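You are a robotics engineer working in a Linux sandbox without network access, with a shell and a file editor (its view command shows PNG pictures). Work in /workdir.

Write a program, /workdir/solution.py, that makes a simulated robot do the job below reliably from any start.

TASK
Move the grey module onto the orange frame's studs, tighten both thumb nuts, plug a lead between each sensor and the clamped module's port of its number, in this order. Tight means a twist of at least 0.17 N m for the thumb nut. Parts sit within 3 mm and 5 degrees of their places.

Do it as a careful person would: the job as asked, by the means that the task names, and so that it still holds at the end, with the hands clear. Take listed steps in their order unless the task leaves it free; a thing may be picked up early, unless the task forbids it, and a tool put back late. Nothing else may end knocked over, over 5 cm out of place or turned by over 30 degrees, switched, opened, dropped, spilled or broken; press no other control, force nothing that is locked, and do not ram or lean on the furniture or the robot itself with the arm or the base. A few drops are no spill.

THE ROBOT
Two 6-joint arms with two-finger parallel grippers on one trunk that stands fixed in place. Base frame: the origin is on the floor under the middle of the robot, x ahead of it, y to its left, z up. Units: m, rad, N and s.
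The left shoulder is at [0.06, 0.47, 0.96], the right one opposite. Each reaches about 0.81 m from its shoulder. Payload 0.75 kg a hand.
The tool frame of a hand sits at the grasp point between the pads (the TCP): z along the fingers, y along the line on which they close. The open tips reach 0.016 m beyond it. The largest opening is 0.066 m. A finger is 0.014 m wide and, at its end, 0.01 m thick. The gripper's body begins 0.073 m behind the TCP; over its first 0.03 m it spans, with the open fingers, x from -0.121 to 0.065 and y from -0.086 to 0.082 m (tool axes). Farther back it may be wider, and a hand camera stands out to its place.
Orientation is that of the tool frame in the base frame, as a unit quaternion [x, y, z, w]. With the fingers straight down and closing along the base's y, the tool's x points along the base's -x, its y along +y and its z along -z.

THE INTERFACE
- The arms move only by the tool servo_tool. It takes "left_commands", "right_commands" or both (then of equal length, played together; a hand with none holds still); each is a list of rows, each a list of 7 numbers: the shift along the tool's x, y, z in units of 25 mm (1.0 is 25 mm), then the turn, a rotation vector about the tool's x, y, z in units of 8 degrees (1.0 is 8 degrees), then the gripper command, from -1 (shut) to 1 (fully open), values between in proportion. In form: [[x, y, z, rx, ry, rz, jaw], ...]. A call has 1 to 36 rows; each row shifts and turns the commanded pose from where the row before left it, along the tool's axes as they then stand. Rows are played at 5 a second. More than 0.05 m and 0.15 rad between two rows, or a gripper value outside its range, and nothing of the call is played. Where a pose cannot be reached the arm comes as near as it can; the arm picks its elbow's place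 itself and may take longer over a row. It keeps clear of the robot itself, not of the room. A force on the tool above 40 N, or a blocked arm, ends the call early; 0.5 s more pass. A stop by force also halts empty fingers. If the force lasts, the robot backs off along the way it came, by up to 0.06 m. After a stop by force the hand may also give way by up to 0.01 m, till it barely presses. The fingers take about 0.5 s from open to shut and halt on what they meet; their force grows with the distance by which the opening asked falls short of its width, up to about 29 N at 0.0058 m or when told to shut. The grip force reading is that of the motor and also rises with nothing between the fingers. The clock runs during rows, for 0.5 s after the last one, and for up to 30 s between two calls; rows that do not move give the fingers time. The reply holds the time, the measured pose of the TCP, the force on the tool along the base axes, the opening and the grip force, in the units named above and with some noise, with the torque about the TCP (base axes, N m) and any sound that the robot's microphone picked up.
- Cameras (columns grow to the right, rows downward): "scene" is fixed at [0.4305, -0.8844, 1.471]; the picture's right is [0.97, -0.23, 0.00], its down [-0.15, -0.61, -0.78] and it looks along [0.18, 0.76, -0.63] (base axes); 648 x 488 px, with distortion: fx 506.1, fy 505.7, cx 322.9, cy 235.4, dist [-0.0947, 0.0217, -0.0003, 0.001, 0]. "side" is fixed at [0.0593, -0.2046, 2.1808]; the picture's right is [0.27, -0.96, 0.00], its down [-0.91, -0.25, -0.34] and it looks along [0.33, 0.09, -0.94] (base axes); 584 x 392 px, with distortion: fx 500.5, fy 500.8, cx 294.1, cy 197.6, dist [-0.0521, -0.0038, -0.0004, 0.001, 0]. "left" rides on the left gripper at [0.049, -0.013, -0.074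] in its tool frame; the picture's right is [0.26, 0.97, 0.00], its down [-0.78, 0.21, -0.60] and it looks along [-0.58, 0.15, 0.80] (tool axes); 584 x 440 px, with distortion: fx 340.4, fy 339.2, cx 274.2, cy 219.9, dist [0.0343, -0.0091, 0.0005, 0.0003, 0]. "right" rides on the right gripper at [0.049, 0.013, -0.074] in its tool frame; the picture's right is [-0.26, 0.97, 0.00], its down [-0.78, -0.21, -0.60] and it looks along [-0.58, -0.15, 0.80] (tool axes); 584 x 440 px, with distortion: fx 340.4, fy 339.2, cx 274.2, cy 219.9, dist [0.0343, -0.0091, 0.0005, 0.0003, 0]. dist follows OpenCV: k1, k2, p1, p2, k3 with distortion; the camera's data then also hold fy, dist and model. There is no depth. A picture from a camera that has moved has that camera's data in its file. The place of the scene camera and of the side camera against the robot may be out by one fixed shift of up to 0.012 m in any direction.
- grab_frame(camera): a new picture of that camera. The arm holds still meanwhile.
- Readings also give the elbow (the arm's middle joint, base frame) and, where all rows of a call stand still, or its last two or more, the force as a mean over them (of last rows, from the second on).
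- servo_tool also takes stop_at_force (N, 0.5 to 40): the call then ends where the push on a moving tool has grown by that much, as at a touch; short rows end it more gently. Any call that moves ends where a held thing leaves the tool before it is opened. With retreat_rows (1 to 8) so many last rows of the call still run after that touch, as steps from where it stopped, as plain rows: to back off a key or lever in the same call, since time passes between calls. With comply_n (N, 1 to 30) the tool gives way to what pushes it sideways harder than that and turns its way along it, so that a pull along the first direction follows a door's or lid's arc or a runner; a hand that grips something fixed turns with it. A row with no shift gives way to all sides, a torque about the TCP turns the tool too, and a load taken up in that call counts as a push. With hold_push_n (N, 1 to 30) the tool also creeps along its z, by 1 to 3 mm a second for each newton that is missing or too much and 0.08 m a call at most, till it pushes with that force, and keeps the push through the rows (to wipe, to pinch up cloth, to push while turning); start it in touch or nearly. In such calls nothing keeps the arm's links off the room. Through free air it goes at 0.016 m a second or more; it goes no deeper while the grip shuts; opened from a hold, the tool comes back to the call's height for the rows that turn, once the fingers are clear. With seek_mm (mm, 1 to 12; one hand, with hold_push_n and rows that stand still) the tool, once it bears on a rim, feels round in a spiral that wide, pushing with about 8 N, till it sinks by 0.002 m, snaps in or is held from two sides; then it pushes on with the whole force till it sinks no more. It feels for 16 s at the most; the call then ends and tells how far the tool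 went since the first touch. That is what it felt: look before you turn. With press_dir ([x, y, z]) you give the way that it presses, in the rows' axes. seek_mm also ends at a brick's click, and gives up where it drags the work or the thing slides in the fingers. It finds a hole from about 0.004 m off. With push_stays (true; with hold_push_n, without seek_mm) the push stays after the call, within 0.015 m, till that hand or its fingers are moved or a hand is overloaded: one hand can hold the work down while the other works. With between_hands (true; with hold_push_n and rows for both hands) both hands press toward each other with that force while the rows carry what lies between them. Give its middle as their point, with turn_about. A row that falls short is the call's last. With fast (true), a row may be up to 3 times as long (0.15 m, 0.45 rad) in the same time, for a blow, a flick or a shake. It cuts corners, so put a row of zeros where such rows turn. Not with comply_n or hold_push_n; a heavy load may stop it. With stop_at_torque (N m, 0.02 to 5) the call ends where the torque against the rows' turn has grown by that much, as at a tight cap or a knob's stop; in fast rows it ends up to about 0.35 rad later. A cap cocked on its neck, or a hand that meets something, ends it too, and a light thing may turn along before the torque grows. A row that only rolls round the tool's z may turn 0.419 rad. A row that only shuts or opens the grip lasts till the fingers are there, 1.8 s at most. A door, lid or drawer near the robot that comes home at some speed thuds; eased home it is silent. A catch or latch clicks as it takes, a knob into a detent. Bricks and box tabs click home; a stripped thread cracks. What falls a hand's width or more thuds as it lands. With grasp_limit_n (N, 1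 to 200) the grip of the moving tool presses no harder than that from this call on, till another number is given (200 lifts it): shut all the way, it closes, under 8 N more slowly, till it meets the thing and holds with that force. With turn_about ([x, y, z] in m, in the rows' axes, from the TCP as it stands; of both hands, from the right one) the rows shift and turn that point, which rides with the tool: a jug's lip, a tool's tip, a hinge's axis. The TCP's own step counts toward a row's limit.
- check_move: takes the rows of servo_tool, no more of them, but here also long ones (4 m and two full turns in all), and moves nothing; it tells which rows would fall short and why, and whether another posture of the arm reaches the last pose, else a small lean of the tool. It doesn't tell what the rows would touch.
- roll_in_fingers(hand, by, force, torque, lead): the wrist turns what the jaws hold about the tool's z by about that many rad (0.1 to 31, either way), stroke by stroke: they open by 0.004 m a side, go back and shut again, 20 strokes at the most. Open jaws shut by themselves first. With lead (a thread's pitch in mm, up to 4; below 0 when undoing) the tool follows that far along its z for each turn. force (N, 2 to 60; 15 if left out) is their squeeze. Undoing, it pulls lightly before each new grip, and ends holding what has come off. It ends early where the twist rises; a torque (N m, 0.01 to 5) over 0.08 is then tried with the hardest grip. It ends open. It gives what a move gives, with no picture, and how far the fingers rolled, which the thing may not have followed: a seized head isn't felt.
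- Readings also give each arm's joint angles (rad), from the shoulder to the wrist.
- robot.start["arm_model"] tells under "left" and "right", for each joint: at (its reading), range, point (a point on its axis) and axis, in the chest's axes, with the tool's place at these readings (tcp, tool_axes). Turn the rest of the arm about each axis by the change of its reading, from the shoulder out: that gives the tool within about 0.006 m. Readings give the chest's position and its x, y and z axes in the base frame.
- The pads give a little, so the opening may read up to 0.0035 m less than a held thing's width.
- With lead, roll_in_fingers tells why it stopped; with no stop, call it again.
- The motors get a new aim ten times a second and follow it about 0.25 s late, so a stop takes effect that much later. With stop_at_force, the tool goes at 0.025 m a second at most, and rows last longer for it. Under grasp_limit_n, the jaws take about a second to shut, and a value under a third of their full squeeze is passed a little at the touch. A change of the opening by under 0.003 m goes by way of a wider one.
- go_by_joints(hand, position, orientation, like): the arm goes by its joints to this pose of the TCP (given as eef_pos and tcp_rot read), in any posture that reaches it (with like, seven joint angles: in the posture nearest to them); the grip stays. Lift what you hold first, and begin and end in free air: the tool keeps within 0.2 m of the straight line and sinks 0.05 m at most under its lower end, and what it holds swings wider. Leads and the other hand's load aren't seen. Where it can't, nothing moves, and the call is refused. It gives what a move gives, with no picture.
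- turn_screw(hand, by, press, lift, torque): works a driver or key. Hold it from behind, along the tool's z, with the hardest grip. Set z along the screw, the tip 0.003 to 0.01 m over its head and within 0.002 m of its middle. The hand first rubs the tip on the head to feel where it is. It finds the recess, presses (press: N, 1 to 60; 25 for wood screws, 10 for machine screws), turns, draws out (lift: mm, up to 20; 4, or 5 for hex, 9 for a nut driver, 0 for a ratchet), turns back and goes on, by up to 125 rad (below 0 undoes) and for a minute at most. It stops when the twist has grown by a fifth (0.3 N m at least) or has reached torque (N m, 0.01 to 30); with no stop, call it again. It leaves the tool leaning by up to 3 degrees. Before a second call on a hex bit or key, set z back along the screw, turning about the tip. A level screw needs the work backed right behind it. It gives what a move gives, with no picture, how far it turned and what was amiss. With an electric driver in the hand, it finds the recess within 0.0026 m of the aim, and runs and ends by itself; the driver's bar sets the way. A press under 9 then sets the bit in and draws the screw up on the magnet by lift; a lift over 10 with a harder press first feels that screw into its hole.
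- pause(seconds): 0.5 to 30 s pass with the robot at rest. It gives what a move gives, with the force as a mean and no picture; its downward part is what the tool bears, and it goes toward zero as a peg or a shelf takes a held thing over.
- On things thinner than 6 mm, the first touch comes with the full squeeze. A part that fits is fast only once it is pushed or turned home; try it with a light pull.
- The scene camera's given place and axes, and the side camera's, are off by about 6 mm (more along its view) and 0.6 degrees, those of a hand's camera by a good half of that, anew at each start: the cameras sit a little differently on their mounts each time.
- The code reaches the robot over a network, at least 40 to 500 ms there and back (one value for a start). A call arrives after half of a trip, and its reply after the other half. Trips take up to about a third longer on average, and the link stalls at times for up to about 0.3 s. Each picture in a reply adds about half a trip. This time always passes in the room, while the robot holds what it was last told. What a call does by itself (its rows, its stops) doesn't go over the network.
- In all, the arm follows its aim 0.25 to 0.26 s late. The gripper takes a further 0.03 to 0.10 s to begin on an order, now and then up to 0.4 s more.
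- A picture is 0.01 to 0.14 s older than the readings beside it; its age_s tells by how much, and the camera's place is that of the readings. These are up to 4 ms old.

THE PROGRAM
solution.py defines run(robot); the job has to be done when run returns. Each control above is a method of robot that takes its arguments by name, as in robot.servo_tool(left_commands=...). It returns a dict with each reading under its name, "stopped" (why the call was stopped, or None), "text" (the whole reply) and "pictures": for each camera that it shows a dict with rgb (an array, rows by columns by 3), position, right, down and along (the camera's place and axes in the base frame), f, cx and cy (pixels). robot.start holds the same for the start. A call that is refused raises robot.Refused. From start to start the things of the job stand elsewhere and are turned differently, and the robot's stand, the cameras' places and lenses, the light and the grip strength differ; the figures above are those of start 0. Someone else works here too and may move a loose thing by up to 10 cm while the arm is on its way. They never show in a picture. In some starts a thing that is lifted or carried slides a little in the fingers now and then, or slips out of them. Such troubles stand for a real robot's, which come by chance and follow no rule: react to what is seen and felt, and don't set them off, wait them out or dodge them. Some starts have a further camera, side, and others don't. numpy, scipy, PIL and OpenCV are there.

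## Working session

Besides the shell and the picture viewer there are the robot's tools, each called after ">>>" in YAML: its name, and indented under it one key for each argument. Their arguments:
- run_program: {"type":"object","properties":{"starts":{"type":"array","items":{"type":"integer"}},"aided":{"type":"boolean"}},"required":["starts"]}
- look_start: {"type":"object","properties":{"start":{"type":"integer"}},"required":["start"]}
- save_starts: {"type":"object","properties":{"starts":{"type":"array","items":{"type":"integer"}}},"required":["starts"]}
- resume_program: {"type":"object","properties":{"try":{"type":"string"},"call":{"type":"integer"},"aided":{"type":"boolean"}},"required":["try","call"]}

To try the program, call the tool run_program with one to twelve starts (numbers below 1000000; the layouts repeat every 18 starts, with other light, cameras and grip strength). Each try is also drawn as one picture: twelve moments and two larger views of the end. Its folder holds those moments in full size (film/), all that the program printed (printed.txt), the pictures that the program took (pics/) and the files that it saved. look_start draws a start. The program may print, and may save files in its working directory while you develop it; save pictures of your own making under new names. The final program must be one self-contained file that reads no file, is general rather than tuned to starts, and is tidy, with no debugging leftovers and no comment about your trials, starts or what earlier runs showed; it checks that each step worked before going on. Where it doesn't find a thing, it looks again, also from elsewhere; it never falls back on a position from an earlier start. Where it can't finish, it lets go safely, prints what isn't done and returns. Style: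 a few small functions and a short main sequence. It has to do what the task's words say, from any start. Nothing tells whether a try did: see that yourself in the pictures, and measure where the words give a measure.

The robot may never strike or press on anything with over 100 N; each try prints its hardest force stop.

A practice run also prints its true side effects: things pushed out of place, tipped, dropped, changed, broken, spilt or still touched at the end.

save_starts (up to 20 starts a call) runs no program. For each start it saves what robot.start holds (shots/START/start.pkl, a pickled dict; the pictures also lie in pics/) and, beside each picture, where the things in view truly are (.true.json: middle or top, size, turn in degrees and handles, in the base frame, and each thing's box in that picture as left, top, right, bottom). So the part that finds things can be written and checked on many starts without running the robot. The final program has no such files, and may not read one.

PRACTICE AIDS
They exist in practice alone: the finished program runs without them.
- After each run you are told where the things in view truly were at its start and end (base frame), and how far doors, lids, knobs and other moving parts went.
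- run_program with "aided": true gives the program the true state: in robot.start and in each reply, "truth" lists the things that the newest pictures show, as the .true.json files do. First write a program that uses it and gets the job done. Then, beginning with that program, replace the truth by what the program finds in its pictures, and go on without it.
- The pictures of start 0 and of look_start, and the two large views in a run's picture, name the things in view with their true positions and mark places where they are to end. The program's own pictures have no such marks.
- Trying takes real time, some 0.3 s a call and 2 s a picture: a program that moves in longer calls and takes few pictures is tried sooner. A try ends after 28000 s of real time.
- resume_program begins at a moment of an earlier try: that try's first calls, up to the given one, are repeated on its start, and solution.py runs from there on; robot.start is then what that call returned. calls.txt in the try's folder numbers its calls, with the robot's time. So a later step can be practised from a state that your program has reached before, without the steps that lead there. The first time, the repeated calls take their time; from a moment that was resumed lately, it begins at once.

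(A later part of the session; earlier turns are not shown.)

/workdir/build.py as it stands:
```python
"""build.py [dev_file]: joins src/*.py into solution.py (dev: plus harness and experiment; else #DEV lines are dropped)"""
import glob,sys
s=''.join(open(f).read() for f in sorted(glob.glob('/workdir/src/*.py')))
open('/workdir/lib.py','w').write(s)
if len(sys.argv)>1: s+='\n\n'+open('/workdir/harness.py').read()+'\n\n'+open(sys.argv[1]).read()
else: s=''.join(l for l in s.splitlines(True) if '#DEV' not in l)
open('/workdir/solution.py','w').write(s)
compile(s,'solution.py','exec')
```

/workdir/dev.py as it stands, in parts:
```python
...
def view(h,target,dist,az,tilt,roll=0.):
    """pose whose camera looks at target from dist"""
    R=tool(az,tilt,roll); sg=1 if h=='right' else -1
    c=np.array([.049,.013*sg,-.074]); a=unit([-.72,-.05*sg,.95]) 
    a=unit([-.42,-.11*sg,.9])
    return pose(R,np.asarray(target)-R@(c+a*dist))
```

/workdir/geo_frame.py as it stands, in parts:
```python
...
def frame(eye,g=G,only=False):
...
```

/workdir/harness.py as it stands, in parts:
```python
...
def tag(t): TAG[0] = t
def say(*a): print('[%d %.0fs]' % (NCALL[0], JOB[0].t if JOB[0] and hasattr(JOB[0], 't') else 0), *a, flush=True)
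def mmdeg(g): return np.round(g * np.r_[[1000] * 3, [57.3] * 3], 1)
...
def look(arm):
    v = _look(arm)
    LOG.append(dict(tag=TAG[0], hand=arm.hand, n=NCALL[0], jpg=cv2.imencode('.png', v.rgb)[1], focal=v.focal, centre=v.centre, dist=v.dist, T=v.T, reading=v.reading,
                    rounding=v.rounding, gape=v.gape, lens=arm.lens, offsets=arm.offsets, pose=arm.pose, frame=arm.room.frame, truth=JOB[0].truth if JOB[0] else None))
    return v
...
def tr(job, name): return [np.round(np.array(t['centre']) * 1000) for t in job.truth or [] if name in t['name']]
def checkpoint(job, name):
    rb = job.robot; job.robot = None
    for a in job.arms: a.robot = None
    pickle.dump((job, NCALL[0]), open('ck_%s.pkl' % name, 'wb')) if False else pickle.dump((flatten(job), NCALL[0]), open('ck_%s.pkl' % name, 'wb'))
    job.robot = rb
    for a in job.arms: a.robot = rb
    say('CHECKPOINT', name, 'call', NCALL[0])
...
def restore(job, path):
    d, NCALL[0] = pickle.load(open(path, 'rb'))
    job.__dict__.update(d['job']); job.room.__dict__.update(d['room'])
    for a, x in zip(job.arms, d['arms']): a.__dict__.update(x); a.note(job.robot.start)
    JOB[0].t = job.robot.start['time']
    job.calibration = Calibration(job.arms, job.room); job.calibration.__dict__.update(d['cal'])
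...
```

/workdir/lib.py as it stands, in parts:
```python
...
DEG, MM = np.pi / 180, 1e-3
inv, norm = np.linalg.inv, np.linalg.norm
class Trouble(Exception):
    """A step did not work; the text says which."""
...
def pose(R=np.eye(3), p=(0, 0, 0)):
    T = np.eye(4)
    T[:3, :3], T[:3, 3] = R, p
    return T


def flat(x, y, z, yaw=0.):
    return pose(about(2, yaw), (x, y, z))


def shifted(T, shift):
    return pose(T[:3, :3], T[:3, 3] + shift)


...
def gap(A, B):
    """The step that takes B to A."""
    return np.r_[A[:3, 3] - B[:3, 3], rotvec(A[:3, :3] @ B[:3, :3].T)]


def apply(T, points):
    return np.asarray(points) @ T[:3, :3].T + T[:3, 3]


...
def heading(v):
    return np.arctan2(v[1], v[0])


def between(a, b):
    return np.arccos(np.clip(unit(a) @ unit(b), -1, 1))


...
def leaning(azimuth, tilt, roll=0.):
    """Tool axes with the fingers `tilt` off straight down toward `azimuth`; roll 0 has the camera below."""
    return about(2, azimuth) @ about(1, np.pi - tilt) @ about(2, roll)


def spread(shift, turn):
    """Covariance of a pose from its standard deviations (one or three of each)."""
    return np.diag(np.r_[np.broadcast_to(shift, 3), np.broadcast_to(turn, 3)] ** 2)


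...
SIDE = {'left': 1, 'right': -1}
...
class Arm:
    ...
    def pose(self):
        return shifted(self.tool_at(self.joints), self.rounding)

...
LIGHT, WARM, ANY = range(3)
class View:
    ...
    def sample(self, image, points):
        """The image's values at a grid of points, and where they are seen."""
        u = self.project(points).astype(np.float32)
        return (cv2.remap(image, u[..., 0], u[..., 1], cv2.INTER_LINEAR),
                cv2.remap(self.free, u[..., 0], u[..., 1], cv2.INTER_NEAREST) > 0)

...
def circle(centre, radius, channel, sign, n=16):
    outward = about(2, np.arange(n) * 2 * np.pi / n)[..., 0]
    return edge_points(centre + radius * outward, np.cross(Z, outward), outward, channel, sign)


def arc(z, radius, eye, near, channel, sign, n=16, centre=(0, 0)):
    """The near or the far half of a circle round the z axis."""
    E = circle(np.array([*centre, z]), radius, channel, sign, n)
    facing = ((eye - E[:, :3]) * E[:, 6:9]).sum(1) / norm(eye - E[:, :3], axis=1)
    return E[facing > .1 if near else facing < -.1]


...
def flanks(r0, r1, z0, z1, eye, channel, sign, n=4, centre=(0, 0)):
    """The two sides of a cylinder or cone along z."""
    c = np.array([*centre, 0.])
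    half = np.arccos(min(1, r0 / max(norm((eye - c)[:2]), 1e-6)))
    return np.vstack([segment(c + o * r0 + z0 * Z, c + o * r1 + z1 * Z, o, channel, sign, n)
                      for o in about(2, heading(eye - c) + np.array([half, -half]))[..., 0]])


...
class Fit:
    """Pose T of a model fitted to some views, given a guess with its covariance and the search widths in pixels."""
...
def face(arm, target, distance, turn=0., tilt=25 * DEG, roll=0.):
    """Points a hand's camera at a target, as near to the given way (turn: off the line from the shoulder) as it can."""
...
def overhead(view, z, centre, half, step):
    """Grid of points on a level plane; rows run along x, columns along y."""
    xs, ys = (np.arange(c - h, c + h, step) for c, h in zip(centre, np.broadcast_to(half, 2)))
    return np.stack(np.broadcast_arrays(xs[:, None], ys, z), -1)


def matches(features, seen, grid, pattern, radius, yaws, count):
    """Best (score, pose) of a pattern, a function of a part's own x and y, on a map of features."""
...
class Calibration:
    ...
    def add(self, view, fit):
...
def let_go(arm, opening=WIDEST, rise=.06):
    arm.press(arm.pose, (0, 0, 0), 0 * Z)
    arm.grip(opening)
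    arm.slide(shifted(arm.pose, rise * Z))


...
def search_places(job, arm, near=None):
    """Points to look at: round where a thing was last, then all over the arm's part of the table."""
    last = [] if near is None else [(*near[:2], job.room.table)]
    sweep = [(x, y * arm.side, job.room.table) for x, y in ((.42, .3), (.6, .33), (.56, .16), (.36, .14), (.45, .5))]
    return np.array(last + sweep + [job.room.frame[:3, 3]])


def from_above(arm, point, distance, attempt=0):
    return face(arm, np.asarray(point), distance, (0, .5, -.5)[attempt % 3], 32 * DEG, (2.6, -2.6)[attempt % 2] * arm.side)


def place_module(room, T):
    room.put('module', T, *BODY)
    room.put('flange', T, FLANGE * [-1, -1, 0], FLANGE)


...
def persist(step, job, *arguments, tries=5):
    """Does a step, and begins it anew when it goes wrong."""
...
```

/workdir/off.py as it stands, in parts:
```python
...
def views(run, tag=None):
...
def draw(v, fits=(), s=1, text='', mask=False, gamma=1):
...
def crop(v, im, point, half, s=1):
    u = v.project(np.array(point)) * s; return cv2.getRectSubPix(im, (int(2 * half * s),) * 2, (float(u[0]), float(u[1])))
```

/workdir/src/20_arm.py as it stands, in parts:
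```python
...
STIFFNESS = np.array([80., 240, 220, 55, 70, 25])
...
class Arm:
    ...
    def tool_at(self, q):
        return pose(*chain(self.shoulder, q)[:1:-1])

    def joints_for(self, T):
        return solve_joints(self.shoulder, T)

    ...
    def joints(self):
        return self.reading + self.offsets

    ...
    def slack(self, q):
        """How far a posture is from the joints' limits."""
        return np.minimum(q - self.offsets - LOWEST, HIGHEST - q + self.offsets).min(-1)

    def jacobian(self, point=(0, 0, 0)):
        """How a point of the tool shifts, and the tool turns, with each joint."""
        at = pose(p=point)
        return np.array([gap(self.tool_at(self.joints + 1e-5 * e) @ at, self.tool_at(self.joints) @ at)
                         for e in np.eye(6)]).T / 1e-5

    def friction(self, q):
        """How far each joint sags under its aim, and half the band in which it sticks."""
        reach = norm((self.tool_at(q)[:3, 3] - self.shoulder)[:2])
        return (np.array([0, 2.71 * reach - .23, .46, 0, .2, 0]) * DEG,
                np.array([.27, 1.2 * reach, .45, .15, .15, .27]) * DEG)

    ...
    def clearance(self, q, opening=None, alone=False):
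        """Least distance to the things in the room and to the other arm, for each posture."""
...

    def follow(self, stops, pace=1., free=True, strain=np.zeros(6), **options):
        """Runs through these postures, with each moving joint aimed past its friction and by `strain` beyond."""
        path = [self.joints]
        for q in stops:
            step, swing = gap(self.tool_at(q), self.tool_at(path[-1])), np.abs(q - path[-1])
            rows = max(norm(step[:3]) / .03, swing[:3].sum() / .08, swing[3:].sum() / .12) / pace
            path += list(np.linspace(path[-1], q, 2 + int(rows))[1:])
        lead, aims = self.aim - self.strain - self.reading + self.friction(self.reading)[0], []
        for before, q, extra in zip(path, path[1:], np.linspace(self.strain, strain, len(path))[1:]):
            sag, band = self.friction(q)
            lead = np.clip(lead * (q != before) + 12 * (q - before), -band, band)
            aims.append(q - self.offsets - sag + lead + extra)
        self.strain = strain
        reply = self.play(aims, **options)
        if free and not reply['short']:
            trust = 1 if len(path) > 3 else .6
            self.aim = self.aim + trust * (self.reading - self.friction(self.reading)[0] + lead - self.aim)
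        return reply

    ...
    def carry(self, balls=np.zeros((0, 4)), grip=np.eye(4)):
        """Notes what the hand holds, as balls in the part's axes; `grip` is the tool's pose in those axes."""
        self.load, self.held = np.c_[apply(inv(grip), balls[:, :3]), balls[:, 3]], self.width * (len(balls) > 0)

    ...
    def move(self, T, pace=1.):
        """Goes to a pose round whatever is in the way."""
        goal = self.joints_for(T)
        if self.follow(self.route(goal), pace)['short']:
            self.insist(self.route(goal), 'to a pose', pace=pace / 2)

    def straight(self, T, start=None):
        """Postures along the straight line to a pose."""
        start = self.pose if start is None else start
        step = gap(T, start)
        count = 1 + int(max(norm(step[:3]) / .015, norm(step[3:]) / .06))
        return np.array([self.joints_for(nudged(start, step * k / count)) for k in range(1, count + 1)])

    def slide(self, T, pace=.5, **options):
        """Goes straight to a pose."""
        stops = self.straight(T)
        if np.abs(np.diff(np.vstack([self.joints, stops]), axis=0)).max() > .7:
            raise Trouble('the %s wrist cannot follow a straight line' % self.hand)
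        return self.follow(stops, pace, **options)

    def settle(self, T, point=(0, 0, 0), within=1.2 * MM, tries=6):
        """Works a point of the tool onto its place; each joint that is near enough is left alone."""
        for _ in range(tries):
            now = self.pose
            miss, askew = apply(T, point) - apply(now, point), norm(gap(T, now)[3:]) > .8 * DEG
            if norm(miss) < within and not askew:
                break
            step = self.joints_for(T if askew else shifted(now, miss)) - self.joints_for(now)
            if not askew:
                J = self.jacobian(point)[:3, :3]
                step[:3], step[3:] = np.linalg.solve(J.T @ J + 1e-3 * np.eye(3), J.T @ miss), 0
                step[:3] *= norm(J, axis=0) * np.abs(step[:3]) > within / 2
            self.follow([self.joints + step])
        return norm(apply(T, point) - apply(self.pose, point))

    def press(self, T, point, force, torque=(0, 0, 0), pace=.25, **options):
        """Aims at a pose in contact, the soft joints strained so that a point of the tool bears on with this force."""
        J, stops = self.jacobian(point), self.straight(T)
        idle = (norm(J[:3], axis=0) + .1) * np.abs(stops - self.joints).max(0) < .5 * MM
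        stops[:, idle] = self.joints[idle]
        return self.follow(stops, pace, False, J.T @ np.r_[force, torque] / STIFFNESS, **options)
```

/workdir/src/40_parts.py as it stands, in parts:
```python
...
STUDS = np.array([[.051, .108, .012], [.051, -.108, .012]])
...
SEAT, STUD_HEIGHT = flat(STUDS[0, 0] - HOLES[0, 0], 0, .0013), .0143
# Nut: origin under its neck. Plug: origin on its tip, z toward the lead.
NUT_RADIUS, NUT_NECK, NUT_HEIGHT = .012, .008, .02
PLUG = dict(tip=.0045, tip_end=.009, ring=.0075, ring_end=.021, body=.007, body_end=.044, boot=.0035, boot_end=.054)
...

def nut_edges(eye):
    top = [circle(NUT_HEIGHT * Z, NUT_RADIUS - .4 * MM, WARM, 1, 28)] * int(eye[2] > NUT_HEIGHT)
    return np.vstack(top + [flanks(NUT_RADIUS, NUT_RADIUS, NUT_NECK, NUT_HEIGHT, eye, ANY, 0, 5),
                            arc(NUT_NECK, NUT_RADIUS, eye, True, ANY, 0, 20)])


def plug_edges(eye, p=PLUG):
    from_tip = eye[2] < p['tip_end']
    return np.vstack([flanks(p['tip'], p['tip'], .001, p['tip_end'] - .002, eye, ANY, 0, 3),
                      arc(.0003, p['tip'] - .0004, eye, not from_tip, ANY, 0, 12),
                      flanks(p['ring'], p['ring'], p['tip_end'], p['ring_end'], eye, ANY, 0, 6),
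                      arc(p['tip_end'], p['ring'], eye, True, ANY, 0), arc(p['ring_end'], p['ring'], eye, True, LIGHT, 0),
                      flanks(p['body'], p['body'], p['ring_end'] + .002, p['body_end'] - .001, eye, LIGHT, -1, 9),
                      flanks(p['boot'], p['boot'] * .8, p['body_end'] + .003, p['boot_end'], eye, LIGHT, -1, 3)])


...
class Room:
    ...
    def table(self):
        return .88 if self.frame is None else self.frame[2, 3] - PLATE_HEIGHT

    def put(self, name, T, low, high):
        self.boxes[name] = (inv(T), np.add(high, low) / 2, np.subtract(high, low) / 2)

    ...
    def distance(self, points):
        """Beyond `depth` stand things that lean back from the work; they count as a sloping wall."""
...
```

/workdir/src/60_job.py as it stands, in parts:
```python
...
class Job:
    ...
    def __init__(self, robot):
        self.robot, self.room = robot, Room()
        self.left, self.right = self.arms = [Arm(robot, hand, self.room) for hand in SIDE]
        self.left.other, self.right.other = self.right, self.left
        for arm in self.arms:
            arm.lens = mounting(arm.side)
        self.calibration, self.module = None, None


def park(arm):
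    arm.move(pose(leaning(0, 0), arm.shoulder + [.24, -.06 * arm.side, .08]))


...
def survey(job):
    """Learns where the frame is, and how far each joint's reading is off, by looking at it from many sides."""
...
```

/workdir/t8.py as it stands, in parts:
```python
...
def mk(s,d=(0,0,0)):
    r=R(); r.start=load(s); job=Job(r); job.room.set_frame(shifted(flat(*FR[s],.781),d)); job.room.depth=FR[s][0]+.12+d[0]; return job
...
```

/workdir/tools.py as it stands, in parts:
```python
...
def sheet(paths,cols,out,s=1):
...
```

View /workdir/v/a.png

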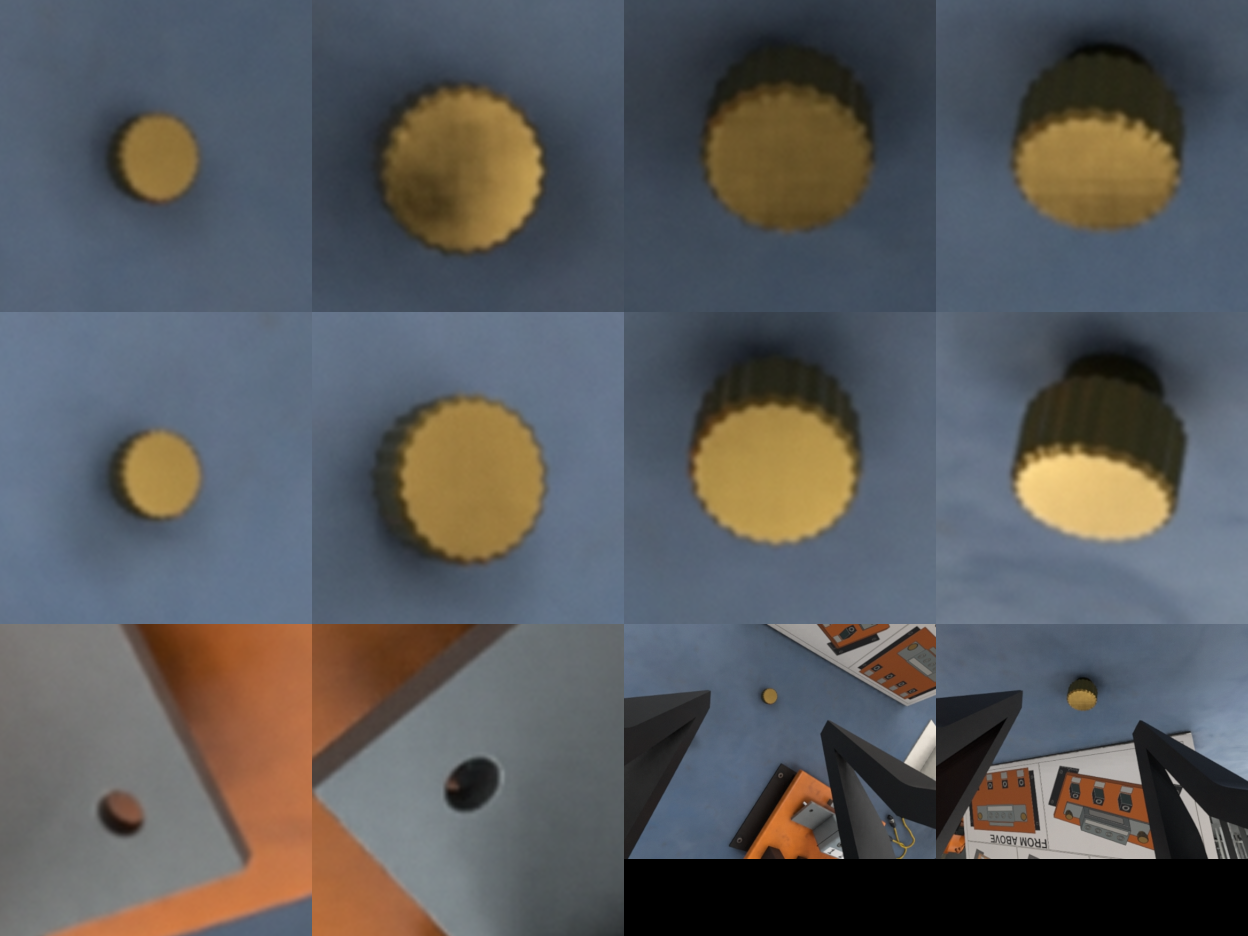

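```bash
cd /workdir; python3 - <<'E'
s=open('src/40_parts.py').read()
a=s.index("def nut_edges"); b=s.index("def plug_edges")
s=s[:a]+'''def nut_edges(eye):
    foot = np.vstack([flanks(NECK_RADIUS, NECK_RADIUS, 0, NUT_NECK, eye, LIGHT, -1, 5),
                      arc(0, NECK_RADIUS, eye, True, LIGHT, -1)])
    way = eye - foot[:, :3]
    under = foot[:, :2] + way[:, :2] * ((NUT_NECK - foot[:, 2]) / np.maximum(way[:, 2], 1e-6))[:, None]
    return np.vstack([circle(NUT_HEIGHT * Z, NUT_RADIUS - .3 * MM, ANY, 0, 36), foot[norm(under, axis=1) > .013],
                      flanks(NUT_RADIUS, NUT_RADIUS, NUT_NECK, NUT_HEIGHT, eye, ANY, 0, 6),
                      arc(NUT_NECK, NUT_RADIUS - .2 * MM, eye, True, ANY, 0, 24)])


'''+s[b:]
s=s.replace("NUT_RADIUS, NUT_NECK, NUT_HEIGHT = .012, .008, .02","NUT_RADIUS, NECK_RADIUS, NUT_NECK, NUT_HEIGHT = .012, .007, .007, .02")
open('src/40_parts.py','w').write(s)
s=open('src/55_find.py').read()
s+='''

def yellow(view):
    hue, saturation, value = np.moveaxis(cv2.cvtColor(view.rgb.astype(np.float32), cv2.COLOR_RGB2HSV), 2, 0)
    return ((hue > 31) & (hue < 70) & (saturation > .22) & (value > .25 * view.white)).astype(np.float32)


def nut_pattern(x, y):
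    r = np.hypot(x, y)
    return 3. * (r < .0105) - (r > .015) * (r < .023)


def find_nuts(view, z, centre, half):
    """Places of the nuts that stand at height z near the centre."""
    grid = overhead(view, z + NUT_HEIGHT, centre[:2], np.add(half, .025), .0015)
    found = matches(*view.sample(2 * yellow(view) - 1, grid), grid, nut_pattern, .024, np.zeros(1), 5)
    fits = [Fit([view], nut_edges, shifted(T, -NUT_HEIGHT * Z), spread([.004, .004, .002], .01), (5, 3, 2, 2))
            for score, T in found if score > .66]
    return [fit.T[:3, 3] for fit in fits if fit.support > 22]
'''
open('src/55_find.py','w').write(s)
E
cat > t10.py <<'E'
from off import *
V=views('020_start5','nut'); P=[np.array([.572,.215,.74]),np.array([.447,.29,.74])]
ims=[]
for k,v in enumerate(V):
    p=P[k//4]+[.0048,.0024,.0005]; print(k,[(q*1000).round(1) for q in find_nuts(v,.7387,p,.25)])
from scipy.optimize import minimize
import off
def score(x):
    off.NUT_RADIUS,off.NECK_RADIUS,off.NUT_NECK=x*1e-3
    return [Fit(V[k*4+1:k*4+4],nut_edges,pose(p=P[k]+[.0048,.0024,.0005]),spread(.004,.01),(8,5,3,2,2)) for k in (0,1)]
for k in (3,7,2,6):
    v=V[k]; f=Fit([v],nut_edges,pose(p=P[k//4]+[.0048,.0024,.0005]),spread(.004,.01),(8,5,3,2,2)); print(f.T[:3,3]*1000,f.support,f.share)
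    ims.append(crop(v,draw(v,[(nut_edges,f.T)],s=5,gamma=.6),f.T[:3,3]+[0,0,.01],45,5))
sheet(ims,4,'v/a.png')
for run in ('009_start4','009_start1'):
  for v in views(run,'table'):
    print(run,v.e['hand'],[(q*1000).round(0) for q in find_nuts(v,v.e['frame'][2,3]-.042,(.5,.3*SIDE[v.e['hand']]),.3)])
E
python3 t10.py
```

```text
0 [array([575.6, 218.4, 738. ])]
1 [array([574.7, 219. , 738. ])]
2 [array([572.9, 219.7, 740. ])]
3 [array([571.8, 219.7, 740.5])]
4 [array([449.9, 292. , 738. ]), array([575.4, 218.6, 739.1])]
5 [array([449.6, 291.8, 737.6]), array([571.1, 220.2, 739.4]), array([562.5, 225.5, 738.7]), array([577. , 216.9, 737.6])]
6 [array([447.8, 292.4, 739.5]), array([572.3, 219.4, 739.6])]
7 [array([445. , 290.4, 738.9]), array([451.4, 292.9, 737.3])]
[576.29 218.45 736.95] 44.3303789049387 0.7643168776713568
[451.76 293.21 737.01] 44.33494321256876 0.6820760494241348
[575.46 219.03 736.83] 45.72807891666889 0.8022469985380507
[450.59 291.77 735.78] 43.877809159457684 0.7697861256045208
009_start4 left [array([543., 288., 740.]), array([447., 383., 740.])]
009_start4 left [array([541., 290., 740.])]
009_start4 left [array([544., 289., 740.])]
009_start4 right []
009_start4 right []
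009_start4 right []
009_start1 left [array([650., 254., 740.]), array([690., 208., 740.]), array([632., 258., 739.]), array([672., 214., 739.]), array([685., 210., 742.])]
009_start1 left [array([648., 255., 740.])]
009_start1 left [array([694., 210., 740.]), array([652., 256., 740.])]
009_start1 right [array([ 692., -214.,  739.])]
009_start1 right []
009_start1 right []
```

View /workdir/v/a.png

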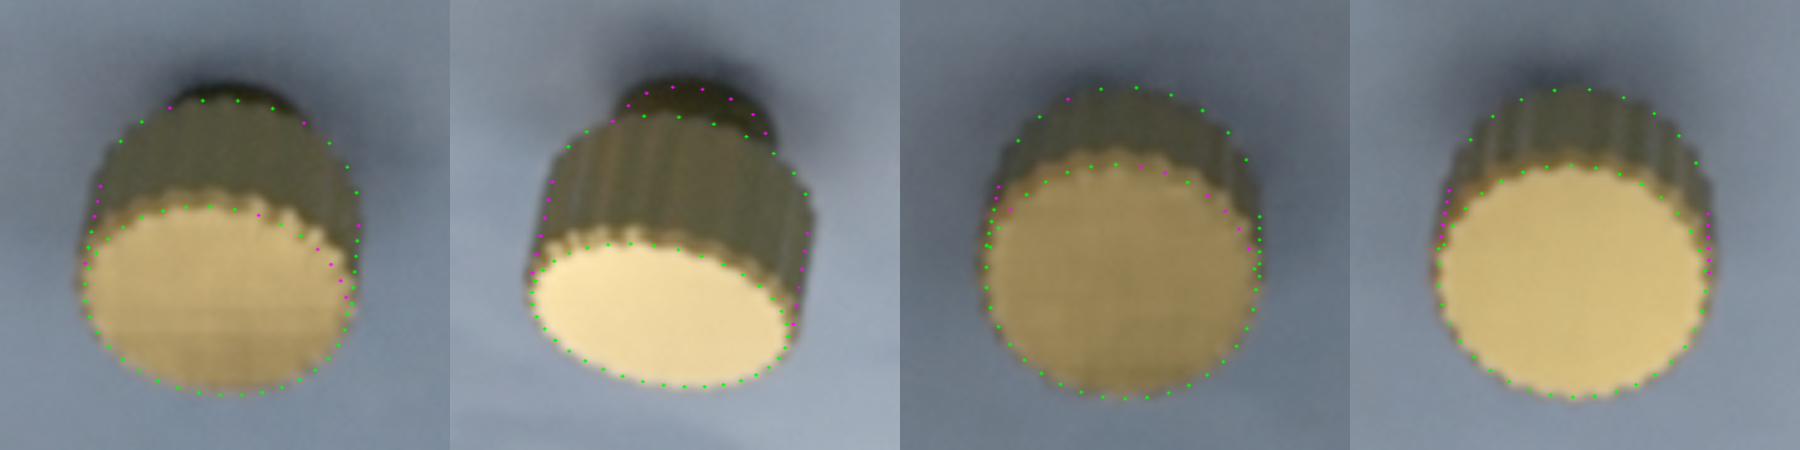

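```bash
cd /workdir; python3 - <<'E'
s=open('src/40_parts.py').read()
s=s.replace("= .012, .007, .007, .02","= .0122, .008, .0075, .02")
open('src/40_parts.py','w').write(s)
s=open('src/55_find.py').read()
s=s.replace("(value > .25 * view.white)","(value > .35 * view.white)")
s=s.replace("    return [fit.T[:3, 3] for fit in fits if fit.support > 22]\n","""    places = []
    for fit in sorted(fits, key=lambda fit: -fit.support):
        if fit.support > 22 and fit.share > .5 and all(norm(fit.T[:3, 3] - p) > .022 for p in places):
            places.append(fit.T[:3, 3])
    return places
""")
open('src/55_find.py','w').write(s)

s=open('src/20_arm.py').read()
a=s.index("    def jacobian(self"); b=s.index("    def friction(self")
s=s[:a]+'''    def jacobian(self, q, point):
        """How a point of the tool shifts, and the tool turns, with each joint."""
        at = pose(p=point)
        return np.array([gap(self.tool_at(q + 1e-5 * e) @ at, self.tool_at(q) @ at) for e in np.eye(6)]).T / 1e-5

'''+s[b:]
s=s.replace("J = self.jacobian(point)[:3, :3]","J = self.jacobian(self.joints, point)[:3, :3]")
s=s.replace('''strain=np.zeros(6), **options):
        """Runs through these postures, with each moving joint aimed past its friction and by `strain` beyond."""''','''push=None, **options):
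        """Runs through these postures, with each moving joint aimed past its friction.

        With push (a point of the tool, force and torque) the soft joints are strained so that it bears on so."""''')
s=s.replace('''        for before, q, extra in zip(path, path[1:], np.linspace(self.strain, strain, len(path))[1:]):
''','''        for before, q in zip(path, path[1:]):
''')
s=s.replace('''            aims.append(q - self.offsets - sag + lead + extra)
        self.strain = strain
''','''            self.strain = self.jacobian(q, push[0]).T @ np.r_[push[1], push[2]] / STIFFNESS if push else np.zeros(6)
            aims.append(q - self.offsets - sag + lead + self.strain)
''')
s=s.replace("def follow(self, stops, pace=1., free=True, push","def follow(self, stops, pace=1., push")
s=s.replace("if free and not reply['short']:","if not push and not reply['short']:")
a=s.index("    def press(self")
s=s[:a]+'''    def press(self, T, point, force, torque=(0, 0, 0), pace=.25, **options):
        """Aims at a pose in contact; each joint that is near enough is left alone."""
        stops = self.straight(T)
        idle = (norm(self.jacobian(self.joints, point)[:3], axis=0) + .1) * np.abs(stops - self.joints).max(0) < .5 * MM
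        stops[:, idle] = self.joints[idle]
        return self.follow(stops, pace, (point, force, torque), **options)
'''
open('src/20_arm.py','w').write(s)

open('src/64_nuts.py','w').write('''

# ---------------------------------------------------------------- the thumb nuts

NUT_BALLS, NUT_OPENING = np.array([[0, 0, .013, .012]]), .04
NUT_TILTS = np.array([0, 10, 20, 25, 30, 35, 40, 45]) * DEG


def nut_grip(azimuth, tilt):
    """Pose of a tool that holds a nut, from the nut's foot."""
    R = leaning(azimuth, tilt)
    return pose(R, .015 * Z - R @ [.0027, 0, .009])


def place_nuts(job, places):
    """Notes where loose nuts stand."""
    job.nuts = places
    for name in [name for name in job.room.boxes if name[0] == 'nut']:
        del job.room.boxes[name]
    for k, p in enumerate(places):
        job.room.put(('nut', k), pose(p=p), (-.011, -.011, 0), (.011, .011, NUT_HEIGHT))
        job.room.depth = max(job.room.depth, p[0] + .03)


def arcs(arm, foot, tilt, lifts):
    """Runs of azimuths, clockwise, at which the open hand can stand round a nut."""
    azimuths = heading(foot - arm.shoulder) + np.arange(170, -171, -5) * DEG
    qs = np.array([[arm.joints_for(shifted(nut_grip(a, tilt), foot + lift * Z)) for a in azimuths] for lift in lifts])
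    good = (arm.slack(qs).min(0) > .04) & (np.min([arm.clearance(q, NUT_OPENING, True) for q in qs], 0) > 0)
    good[1:] &= np.abs(np.diff(qs, axis=1)).max((0, 2)) < .3
    return [np.array([a for a, _ in run]) for ok, run in itertools.groupby(zip(azimuths, good), lambda x: x[1]) if ok]


def best_stroke(arm, foot, tilts=NUT_TILTS):
    """Tilt and azimuths of the longest stroke that turns a nut on a stud."""
    strokes = [(tilt, run) for tilt in tilts for run in arcs(arm, foot, tilt, (0, .012))]
    return max(strokes, key=lambda stroke: len(stroke[1]), default=(0, []))


def locate_nut(job):
    """Place of a loose nut on the table."""
    arm = job.left
    park(arm.other)
    for attempt, point in enumerate([*job.nuts, *search_places(job, arm)]):
        found = find_nuts(from_above(arm, point, .3, attempt), job.room.table, point, .25)
        found = [p for p in found if p[1] > job.room.frame[1, 3] and job.room.distance(p + .02 * Z) > -.012]
        for p in sorted(found, key=lambda p: norm(p - arm.shoulder)):
            close = find_nuts(from_above(arm, p, .17, attempt), job.room.table, p, .12)
            if any(norm(p - q) < .015 for q in close):
                close.sort(key=lambda q: norm(p - q))
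                place_nuts(job, close + [q for q in found if all(norm(q - c) > .02 for c in close)])
                return close[0]
    raise Trouble('no loose nut is to be seen')


def nut_in(view, guess, covariance):
    """Fit of a nut near a guessed pose."""
    steps = [0 * Z] + [.005 * s * axis for axis in np.eye(3) for s in (1, -1)]
    fits = [Fit([view], nut_edges, guess, covariance, (12, 8, 5, 3, 2), shifted(guess, step)) for step in steps]
    return max(fits, key=lambda fit: fit.support)


def pick_nut(job, arm, foot, tilts):
    """Takes up a nut with one of these tilts, the first being the best; gives the grip."""
    others = [p for p in job.nuts if norm(p - foot) > .02]
    place_nuts(job, others)
    choices = [(tilt, run[len(run) // 2], len(run)) for tilt in tilts for run in arcs(arm, foot, tilt, (0, .02, .045))]
    place_nuts(job, [foot] + others)
    if not choices:
        raise Trouble('the %s hand cannot get at the nut' % arm.hand)
    tilt, azimuth, _ = max(choices, key=lambda c: min(c[2], 6) - list(tilts).index(c[0]))
    grip = nut_grip(azimuth, tilt)
    arm.grip(NUT_OPENING + .008)
    arm.move(shifted(grip, foot + .045 * Z))
    arm.settle(shifted(grip, foot + .03 * Z), within=2 * MM, tries=3)
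    fit = nut_in(look(arm), pose(p=foot), spread([.003, .003, .002], .01))
    say('nut seen', (fit.T[:3, 3] - foot) * 1000, int(fit.support), round(fit.share, 2), 'tilt', tilt / DEG)  #DEV
    if fit.share < .45:
        raise Trouble('the nut is no longer where it was')
    arm.slide(shifted(grip, fit.T[:3, 3]))
    if arm.settle(shifted(grip, fit.T[:3, 3]), within=1.5 * MM, tries=5) < 4 * MM:
        arm.grip(0., grasp_limit_n=200)
    if abs(arm.width - 2 * NUT_RADIUS) > .004:
        let_go(arm, NUT_OPENING + .008)
        raise Trouble('the %s hand missed the nut' % arm.hand)
    grip = shifted(arm.pose, -fit.T[:3, 3])
    place_nuts(job, others)
    arm.carry(NUT_BALLS, grip)
    arm.slide(shifted(arm.pose, .045 * Z))
    return grip


def held_nut(arm, grip):
    """The grip on a nut as the hand's own camera shows it."""
    R = arm.pose[:3, :3]
    loose = np.kron(np.eye(2), R) @ spread([.003, .0007, .003], [.01, .06, .01]) @ np.kron(np.eye(2), R.T)
    fit = nut_in(look(arm), arm.pose @ inv(grip), loose)
    say('held nut', mmdeg(gap(inv(arm.pose) @ fit.T, inv(grip))), int(fit.support), round(fit.share, 2), arm.width)  #DEV
    return inv(fit.T) @ arm.pose if fit.share > .4 else grip


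def facing(grip, azimuth):
    """A grip on a round part, turned about the part's axis to this azimuth."""
    return flat(0, 0, 0, azimuth - heading(np.cross(grip[:3, 1], Z))) @ grip
''')
s=open('src/60_job.py').read()
s=s.replace("self.calibration, self.module = None, None","self.calibration, self.module, self.nuts = None, None, []")
open('src/60_job.py','w').write(s)
h=open('harness.py').read()
h+='''def start_no(): return int(os.getcwd().split('start')[-1].split('_')[0])
SURVEYS = {4: '009', 1: '009', 0: '019', 5: '019', 9: '019', 13: '019'}
def begin(job):
    if job.robot.start['time'] > 1: restore(job, '/workdir/runs/%s_start%d/ck_survey.pkl' % (SURVEYS[start_no()], start_no()))
    else: tag('survey'); survey(job); checkpoint(job, 'survey')
'''
open('harness.py','w').write(h)
E
cat > t11.py <<'E'
from t8 import *
print(np.degrees(heading(np.cross(leaning(.5,.5)[:,1],Z))))
for s,d in [(4,(0,0,0)),(5,(0,0,0)),(9,(.012,0,0)),(0,(.008,-.008,-.005)),(3,(.008,-.008,-.005)),(8,(0,0,0)),(2,(.008,.008,-.005)),(11,(0,0,0))]:
    job=mk(s,d); F=job.room.frame; place_module(job.room,F@SEAT); out=[]
    for k,arm in enumerate(job.arms):
        foot=apply(F,STUDS[k]*[1,1,0]+[0,0,.0043]); t,run=best_stroke(arm,foot); out.append((arm.hand,round(t/DEG),[round(run[0]/DEG),round(run[-1]/DEG)] if len(run) else None, [max([len(r) for r in arcs(arm,foot,t,(0,.012))],default=0)*5 for t in NUT_TILTS]))
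    print(s,out)
E
python3 t11.py
```

```text
28.64788975654116
4 [('left', 0, [126, -204], [335, 275, 150, 145, 140, 90, 75, 75]), ('right', 0, [204, -126], [335, 275, 150, 145, 135, 90, 75, 75])]
5 [('left', 0, [118, -212], [335, 285, 165, 155, 145, 90, 75, 75]), ('right', 0, [203, -127], [335, 325, 190, 180, 130, 125, 105, 95])]
9 [('left', 35, [-3, -83], [0, 0, 45, 75, 80, 85, 80, 45]), ('right', 35, [83, 3], [0, 0, 45, 75, 80, 85, 85, 45])]
0 [('left', 40, [-7, -72], [0, 0, 0, 0, 35, 65, 70, 35]), ('right', 20, [89, -1], [0, 45, 95, 95, 95, 95, 60, 50])]
3 [('left', 40, [-8, -78], [0, 0, 0, 0, 35, 65, 75, 35]), ('right', 0, [191, -139], [335, 325, 150, 135, 125, 85, 80, 75])]
8 [('left', 25, [-2, -107], [0, 0, 105, 110, 105, 110, 60, 55]), ('right', 0, [196, -134], [335, 335, 190, 185, 140, 115, 105, 95])]
2 [('left', 0, [133, -197], [335, 215, 135, 125, 125, 115, 70, 65]), ('right', 35, [100, 5], [0, 0, 85, 95, 95, 100, 60, 50])]
11 [('left', 0, [130, -200], [335, 335, 185, 165, 155, 100, 90, 85]), ('right', 10, [113, -27], [0, 145, 125, 125, 125, 120, 65, 60])]
```

```bash
cd /workdir; cat > e8.py <<'E'
def experiment(job):
    begin(job); tag('module'); persist(mount_module, job); F = job.room.frame
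    arm = job.left; tag('nut'); foot = apply(F, STUDS[0] * [1, 1, 0] + [0, 0, .0043])
    p = locate_nut(job); say('nut', p * 1000, tr(job, 'nut'))
    tilts = sorted(NUT_TILTS, key=lambda t: -len(best_stroke(arm, foot, [t])[1]))
    grip = pick_nut(job, arm, p, tilts); tag('held'); grip = held_nut(arm, grip)
    tilt = between(grip[:3, 2], -Z); _, run = best_stroke(arm, foot, [tilt]); say('tilt', tilt / DEG, 'run', run[[0, -1]] / DEG)
    G = facing(grip, run[0]); arm.move(shifted(G, foot + .035 * Z), .6); grip = held_nut(arm, grip); G = facing(grip, run[0]); P = inv(G)[:3, 3]
    now = lambda: (apply(arm.pose, P) - foot) * 1000
    arm.settle(shifted(G, foot + .014 * Z), P); say('hover', now()); look(arm)
    side = lambda: look(arm.other)
    face(arm.other, foot + .01 * Z, .2, tilt=40 * DEG)
    for f in (0, 2, 4, 4):
        arm.press(shifted(G, foot + max(now()[2] * MM - .003, 0) * Z), P, -f * Z); say(f, now())
    side(); say(tr(job, 'nut')); tag('turn'); turned = 0
    for n in range(40):
        h = now()[2] * MM
        r = arm.follow([arm.joints_for(shifted(facing(grip, a), foot + (h - .001) * Z)) for a in run[1:]], .7, (P, -3 * Z, 0 * Z), stop_at_torque=.15)
        a = heading(np.cross(arm.pose[:3, 1], Z)); done = (run[0] - a + .3) % (2 * np.pi) - .3; turned += done
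        say(n, 'turned', round(turned / DEG), now(), 'T', r[arm.hand + '_wrist_torque'], arm.width, tr(job, 'nut'))
        if n < 3: side()
        if r['stopped']: break
        h = now()[2] * MM; arm.press(arm.pose, P, 0 * Z); arm.grip(NUT_OPENING)
        if n == 0: side(); say('   open', tr(job, 'nut')); grip = nut_grip(0, tilt); P = inv(grip)[:3, 3]
        arm.follow([arm.joints_for(shifted(facing(grip, a), foot + h * Z)) for a in run[::-1]])
        arm.settle(shifted(facing(grip, run[0]), foot + h * Z), P, 2 * MM, 3)
        if n % 3 == 0:
            fit = nut_in(look(arm), pose(p=foot + h * Z), spread([.001, .001, .004], .01)); say('   seen', (fit.T[:3, 3] - foot) * 1000, int(fit.support), tr(job, 'nut'))
        arm.grip(0., grasp_limit_n=12)
    side(); say(tr(job, 'nut'))
    let_go(arm, NUT_OPENING); side()
E
python3 build.py e8.py
```

```text
(no output)
```

>>> resume_program:
  try: "019_start9"
  call: 43
  aided: true

```text
start 9: the program ran to its end; ended at 1189 s after 492 calls; force stops 1, the hardest at 40 N; side effects: none; picture: runs/021_start9/film.png
truly, at the start (base frame, m): small electronic module middle [0.463, 0.308, 0.763], turned -88.0 degrees; thumb nut middle [0.529, 0.237, 0.75], turned -65.0 degrees; thumb nut middle [0.64, 0.264, 0.75], turned 108.0 degrees; sensor lead middle [0.434, -0.359, 0.743]; lead plug middle [0.406, -0.268, 0.747], turned -179.0 degrees; lead plug middle [0.446, -0.264, 0.747], turned -176.0 degrees; sensor lead middle [0.491, -0.326, 0.743]; lead plug middle [0.484, -0.231, 0.747], turned 168.0 degrees; lead plug middle [0.524, -0.237, 0.747], turned 171.0 degrees; sensor lead middle [0.569, -0.333, 0.743]; lead plug middle [0.562, -0.238, 0.747], turned 168.0 degrees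; lead plug middle [0.602, -0.244, 0.747], turned 171.0 degrees; sensor lead middle [0.663, -0.322, 0.743]; lead plug middle [0.661, -0.227, 0.747], turned 165.0 degrees; lead plug middle [0.7, -0.235, 0.747], turned 168.0 degrees
truly, at the end (base frame, m): small electronic module middle [0.576, -0.015, 0.812], turned -88.0 degrees; thumb nut middle [0.529, 0.237, 0.75], turned -65.0 degrees; thumb nut middle [0.64, 0.264, 0.75], turned 108.0 degrees; sensor lead middle [0.434, -0.359, 0.743]; lead plug middle [0.406, -0.268, 0.747], turned -179.0 degrees; lead plug middle [0.446, -0.264, 0.747], turned -176.0 degrees; sensor lead middle [0.491, -0.326, 0.743]; lead plug middle [0.484, -0.231, 0.747], turned 168.0 degrees; lead plug middle [0.524, -0.237, 0.747], turned 171.0 degrees; sensor lead middle [0.569, -0.333, 0.743]; lead plug middle [0.562, -0.238, 0.747], turned 168.0 degrees; lead plug middle [0.602, -0.244, 0.747], turned 171.0 degrees; sensor lead middle [0.663, -0.322, 0.743]; lead plug middle [0.661, -0.227, 0.747], turned 165.0 degrees; lead plug middle [0.7, -0.235, 0.747], turned 168.0 degrees; wiring chart middle [0.849, -0.266, 0.873], turned -87.0 degrees
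 -0.8  4.2 -2.1] 93 0.62
[163 346s] held [-4.2 -6.   0.7 -0.8  3.1 -0.9] 97 0.59
[174 358s] held [-3.3 -0.   0.9 -1.   3.2  0.3] 104 0.63
[185 370s] held [-2.5 -2.6  0.9 -0.8  2.9 -0.8] 102 0.61
[196 383s] held [-3.2 -6.3  1.1 -0.8  3.  -0.3] 100 0.57
[207 395s] held [-3.7  0.2  1.4 -1.1  3.5 -1. ] 96 0.53
[209 399s] servo_tool {} | stopped in row 1 (left hand): the force on the tool passed its limit at 40 N (the readings are from after the stop); the commanded pose is now the measured one
[218 407s] held [ 0.5  1.1  1.5 -1.1  6.2  1.9] 111 0.7
mount_module: the part does not go into its place
[275 622s] module at [592.34  40.49 790.52] miss [ -3.5  44.4   8.6   3.5   0.1 -13.4] [array([586.,  45., 814.])]
[285 644s] held [-1.8  2.1 -1.5  0.5  0.3  2.3] 106 0.56
[287 647s] held [ 1.5  2.8 -0.1  0.3  1.  -0. ] 125 0.66
[299 661s] held [ 1.3  3.4 -0.2 -0.3  0.4  0.6] 115 0.59
[310 673s] held [ 1.2 -0.6 -0.3  0.1  0.4 -1.9] 124 0.64
[322 687s] held [ 1.1  1.  -0.4 -0.2 -0.3 -0.7] 135 0.68
[335 701s] held [ 0.1  0.1 -0.1 -0.  -0.  -0.2] 133 0.69
[346 713s] held [ 0.1 -1.1  0.1 -0.  -0.2 -0.2] 128 0.66
[359 727s] held [-0.7 -0.5 -0.   0.1  0.1  0.5] 137 0.71
[372 741s] held [ 1.5  4.2  0.7  0.1 -0.1  0.7] 126 0.63
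[384 754s] held [ 1.5  4.3  0.4  0.3  0.6 -0.2] 127 0.62
[395 766s] held [-1.1 -0.   0.1  0.3 -0.  -1.7] 119 0.59
[407 780s] held [ 0.4  6.3 -0.6 -0.3  0.8  0.1] 121 0.59
[419 792s] held [-0.2  0.2 -0.3 -0.2 -1.1 -0.2] 126 0.61
[430 804s] held [ 1.3 -6.   0.6  0.1 -0.5 -0.7] 116 0.57
[443 818s] held [-0.   2.  -0.4 -0.1  0.1 -0.2] 124 0.61
mount_module: the part does not go into its place
mount_module: the module is nowhere to be seen
mount_module: the module is nowhere to be seen
Traceback (most recent call last):
  File "solution.py", line 1264, in run
    try: experiment(job)
         ~~~~~~~~~~^^^^^
  File "solution.py", line 1276, in experiment
    begin(job); tag('module'); persist(mount_module, job); F = job.room.frame
                               ~~~~~~~^^^^^^^^^^^^^^^^^^^
  File "solution.py", line 1210, in persist
    return step(job, *arguments)
  File "solution.py", line 1089, in mount_module
    job.module = locate_module(job, None if job.module is None else job.module[:3, 3])
                 ~~~~~~~~~~~~~^^^^^^^^^^^^^^^^^^^^^^^^^^^^^^^^^^^^^^^^^^^^^^^^^^^^^^^^
  File "solution.py", line 984, in locate_module
    raise Trouble('the module is nowhere to be seen')
<run_path>.Trouble: the module is nowhere to be seen

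[535 1189s] cpu 151
```

```bash
cd /workdir; head -14 runs/021_start9/printed.txt; python3 - <<'E'
from off import *
V=views('021_start9'); print([(v.e['n'],v.e['hand']) for v in V][:22])
ims=[draw(V[k],text=V[k].e['n']) for k in (3,4,5,7,9,12)]
sheet(ims,3,'v/a.png',.8)
for k in (3,4,5,6,7,8,9,12): print(V[k].e['n'],[(t['centre'],t['yaw'],t['tilt']) for t in V[k].e['truth'] if 'module' in t['name']], V[k].gape, V[k].e['pose'][:3,3].round(4))
E
```

```text
[48 184s] module at [472.49 306.28 740.06] miss [-123.3  310.2  -41.9   -0.2    0.1    1.9] [array([463., 308., 763.])]
mount_module: the module is no longer where it was
[59 211s] module at [471.52 387.54 738.52] miss [-124.3  391.5  -43.4   -0.6    0.1    1.1] [array([462., 389., 763.])]
[70 233s] held [ 1.2 -5.2 -2.   2.   2.6  0.6] 97 0.53
[73 247s] held [ 4.4 -5.8  0.7 -0.5  1.4  4. ] 119 0.65
[82 257s] held [ 7.3 -5.  -1.   0.3  0.   3.4] 123 0.67
[93 269s] held [ 1.9  0.3 -0.1 -0.2 -0.2  2.5] 132 0.73
[104 281s] held [ 6.7 -3.7  0.9 -0.5  1.   2.8] 116 0.67
[115 293s] held [ 3.7 -2.7  0.9 -0.1  1.5 -0.6] 104 0.67
[127 306s] held [ 0.5 -1.4  0.7 -0.7  2.5  1. ] 108 0.71
[139 319s] held [-2.  -3.4  1.1 -1.   4.6 -0.1] 95 0.67
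[152 334s] held [-5.2 -1.6  0.8 -0.8  4.2 -2.1] 93 0.62
[163 346s] held [-4.2 -6.   0.7 -0.8  3.1 -0.9] 97 0.59
[174 358s] held [-3.3 -0.   0.9 -1.   3.2  0.3] 104 0.63
[(46, 'left'), (48, 'left'), (54, 'left'), (57, 'left'), (59, 'left'), (66, 'left'), (70, 'left'), (73, 'left'), (82, 'left'), (93, 'left'), (104, 'left'), (115, 'left'), (127, 'left'), (139, 'left'), (152, 'left'), (163, 'left'), (174, 'left'), (185, 'left'), (196, 'left'), (207, 'left'), (218, 'left'), (235, 'left')]
57 [([0.462, 0.389, 0.763], -89.0, 0)] 0.0659 [0.39 0.36 0.96]
59 [([0.462, 0.389, 0.763], -89.0, 0)] 0.0659 [0.44 0.41 0.87]
66 [([0.462, 0.389, 0.763], -89.0, 0)] 0.0659 [0.47 0.42 0.82]
70 [([0.461, 0.39, 0.827], -89.0, 0)] 0.056 [0.47 0.42 0.84]
73 [([0.587, 0.006, 0.851], -91.0, 12)] 0.056 [0.59 0.03 0.86]
82 [([0.58, 0.011, 0.815], -94.0, 12)] 0.0559 [0.58 0.04 0.83]
93 [([0.574, 0.018, 0.818], -98.0, 13)] 0.0559 [0.58 0.05 0.83]
127 [([0.565, 0.026, 0.819], -103.0, 15)] 0.0559 [0.57 0.05 0.83]
```

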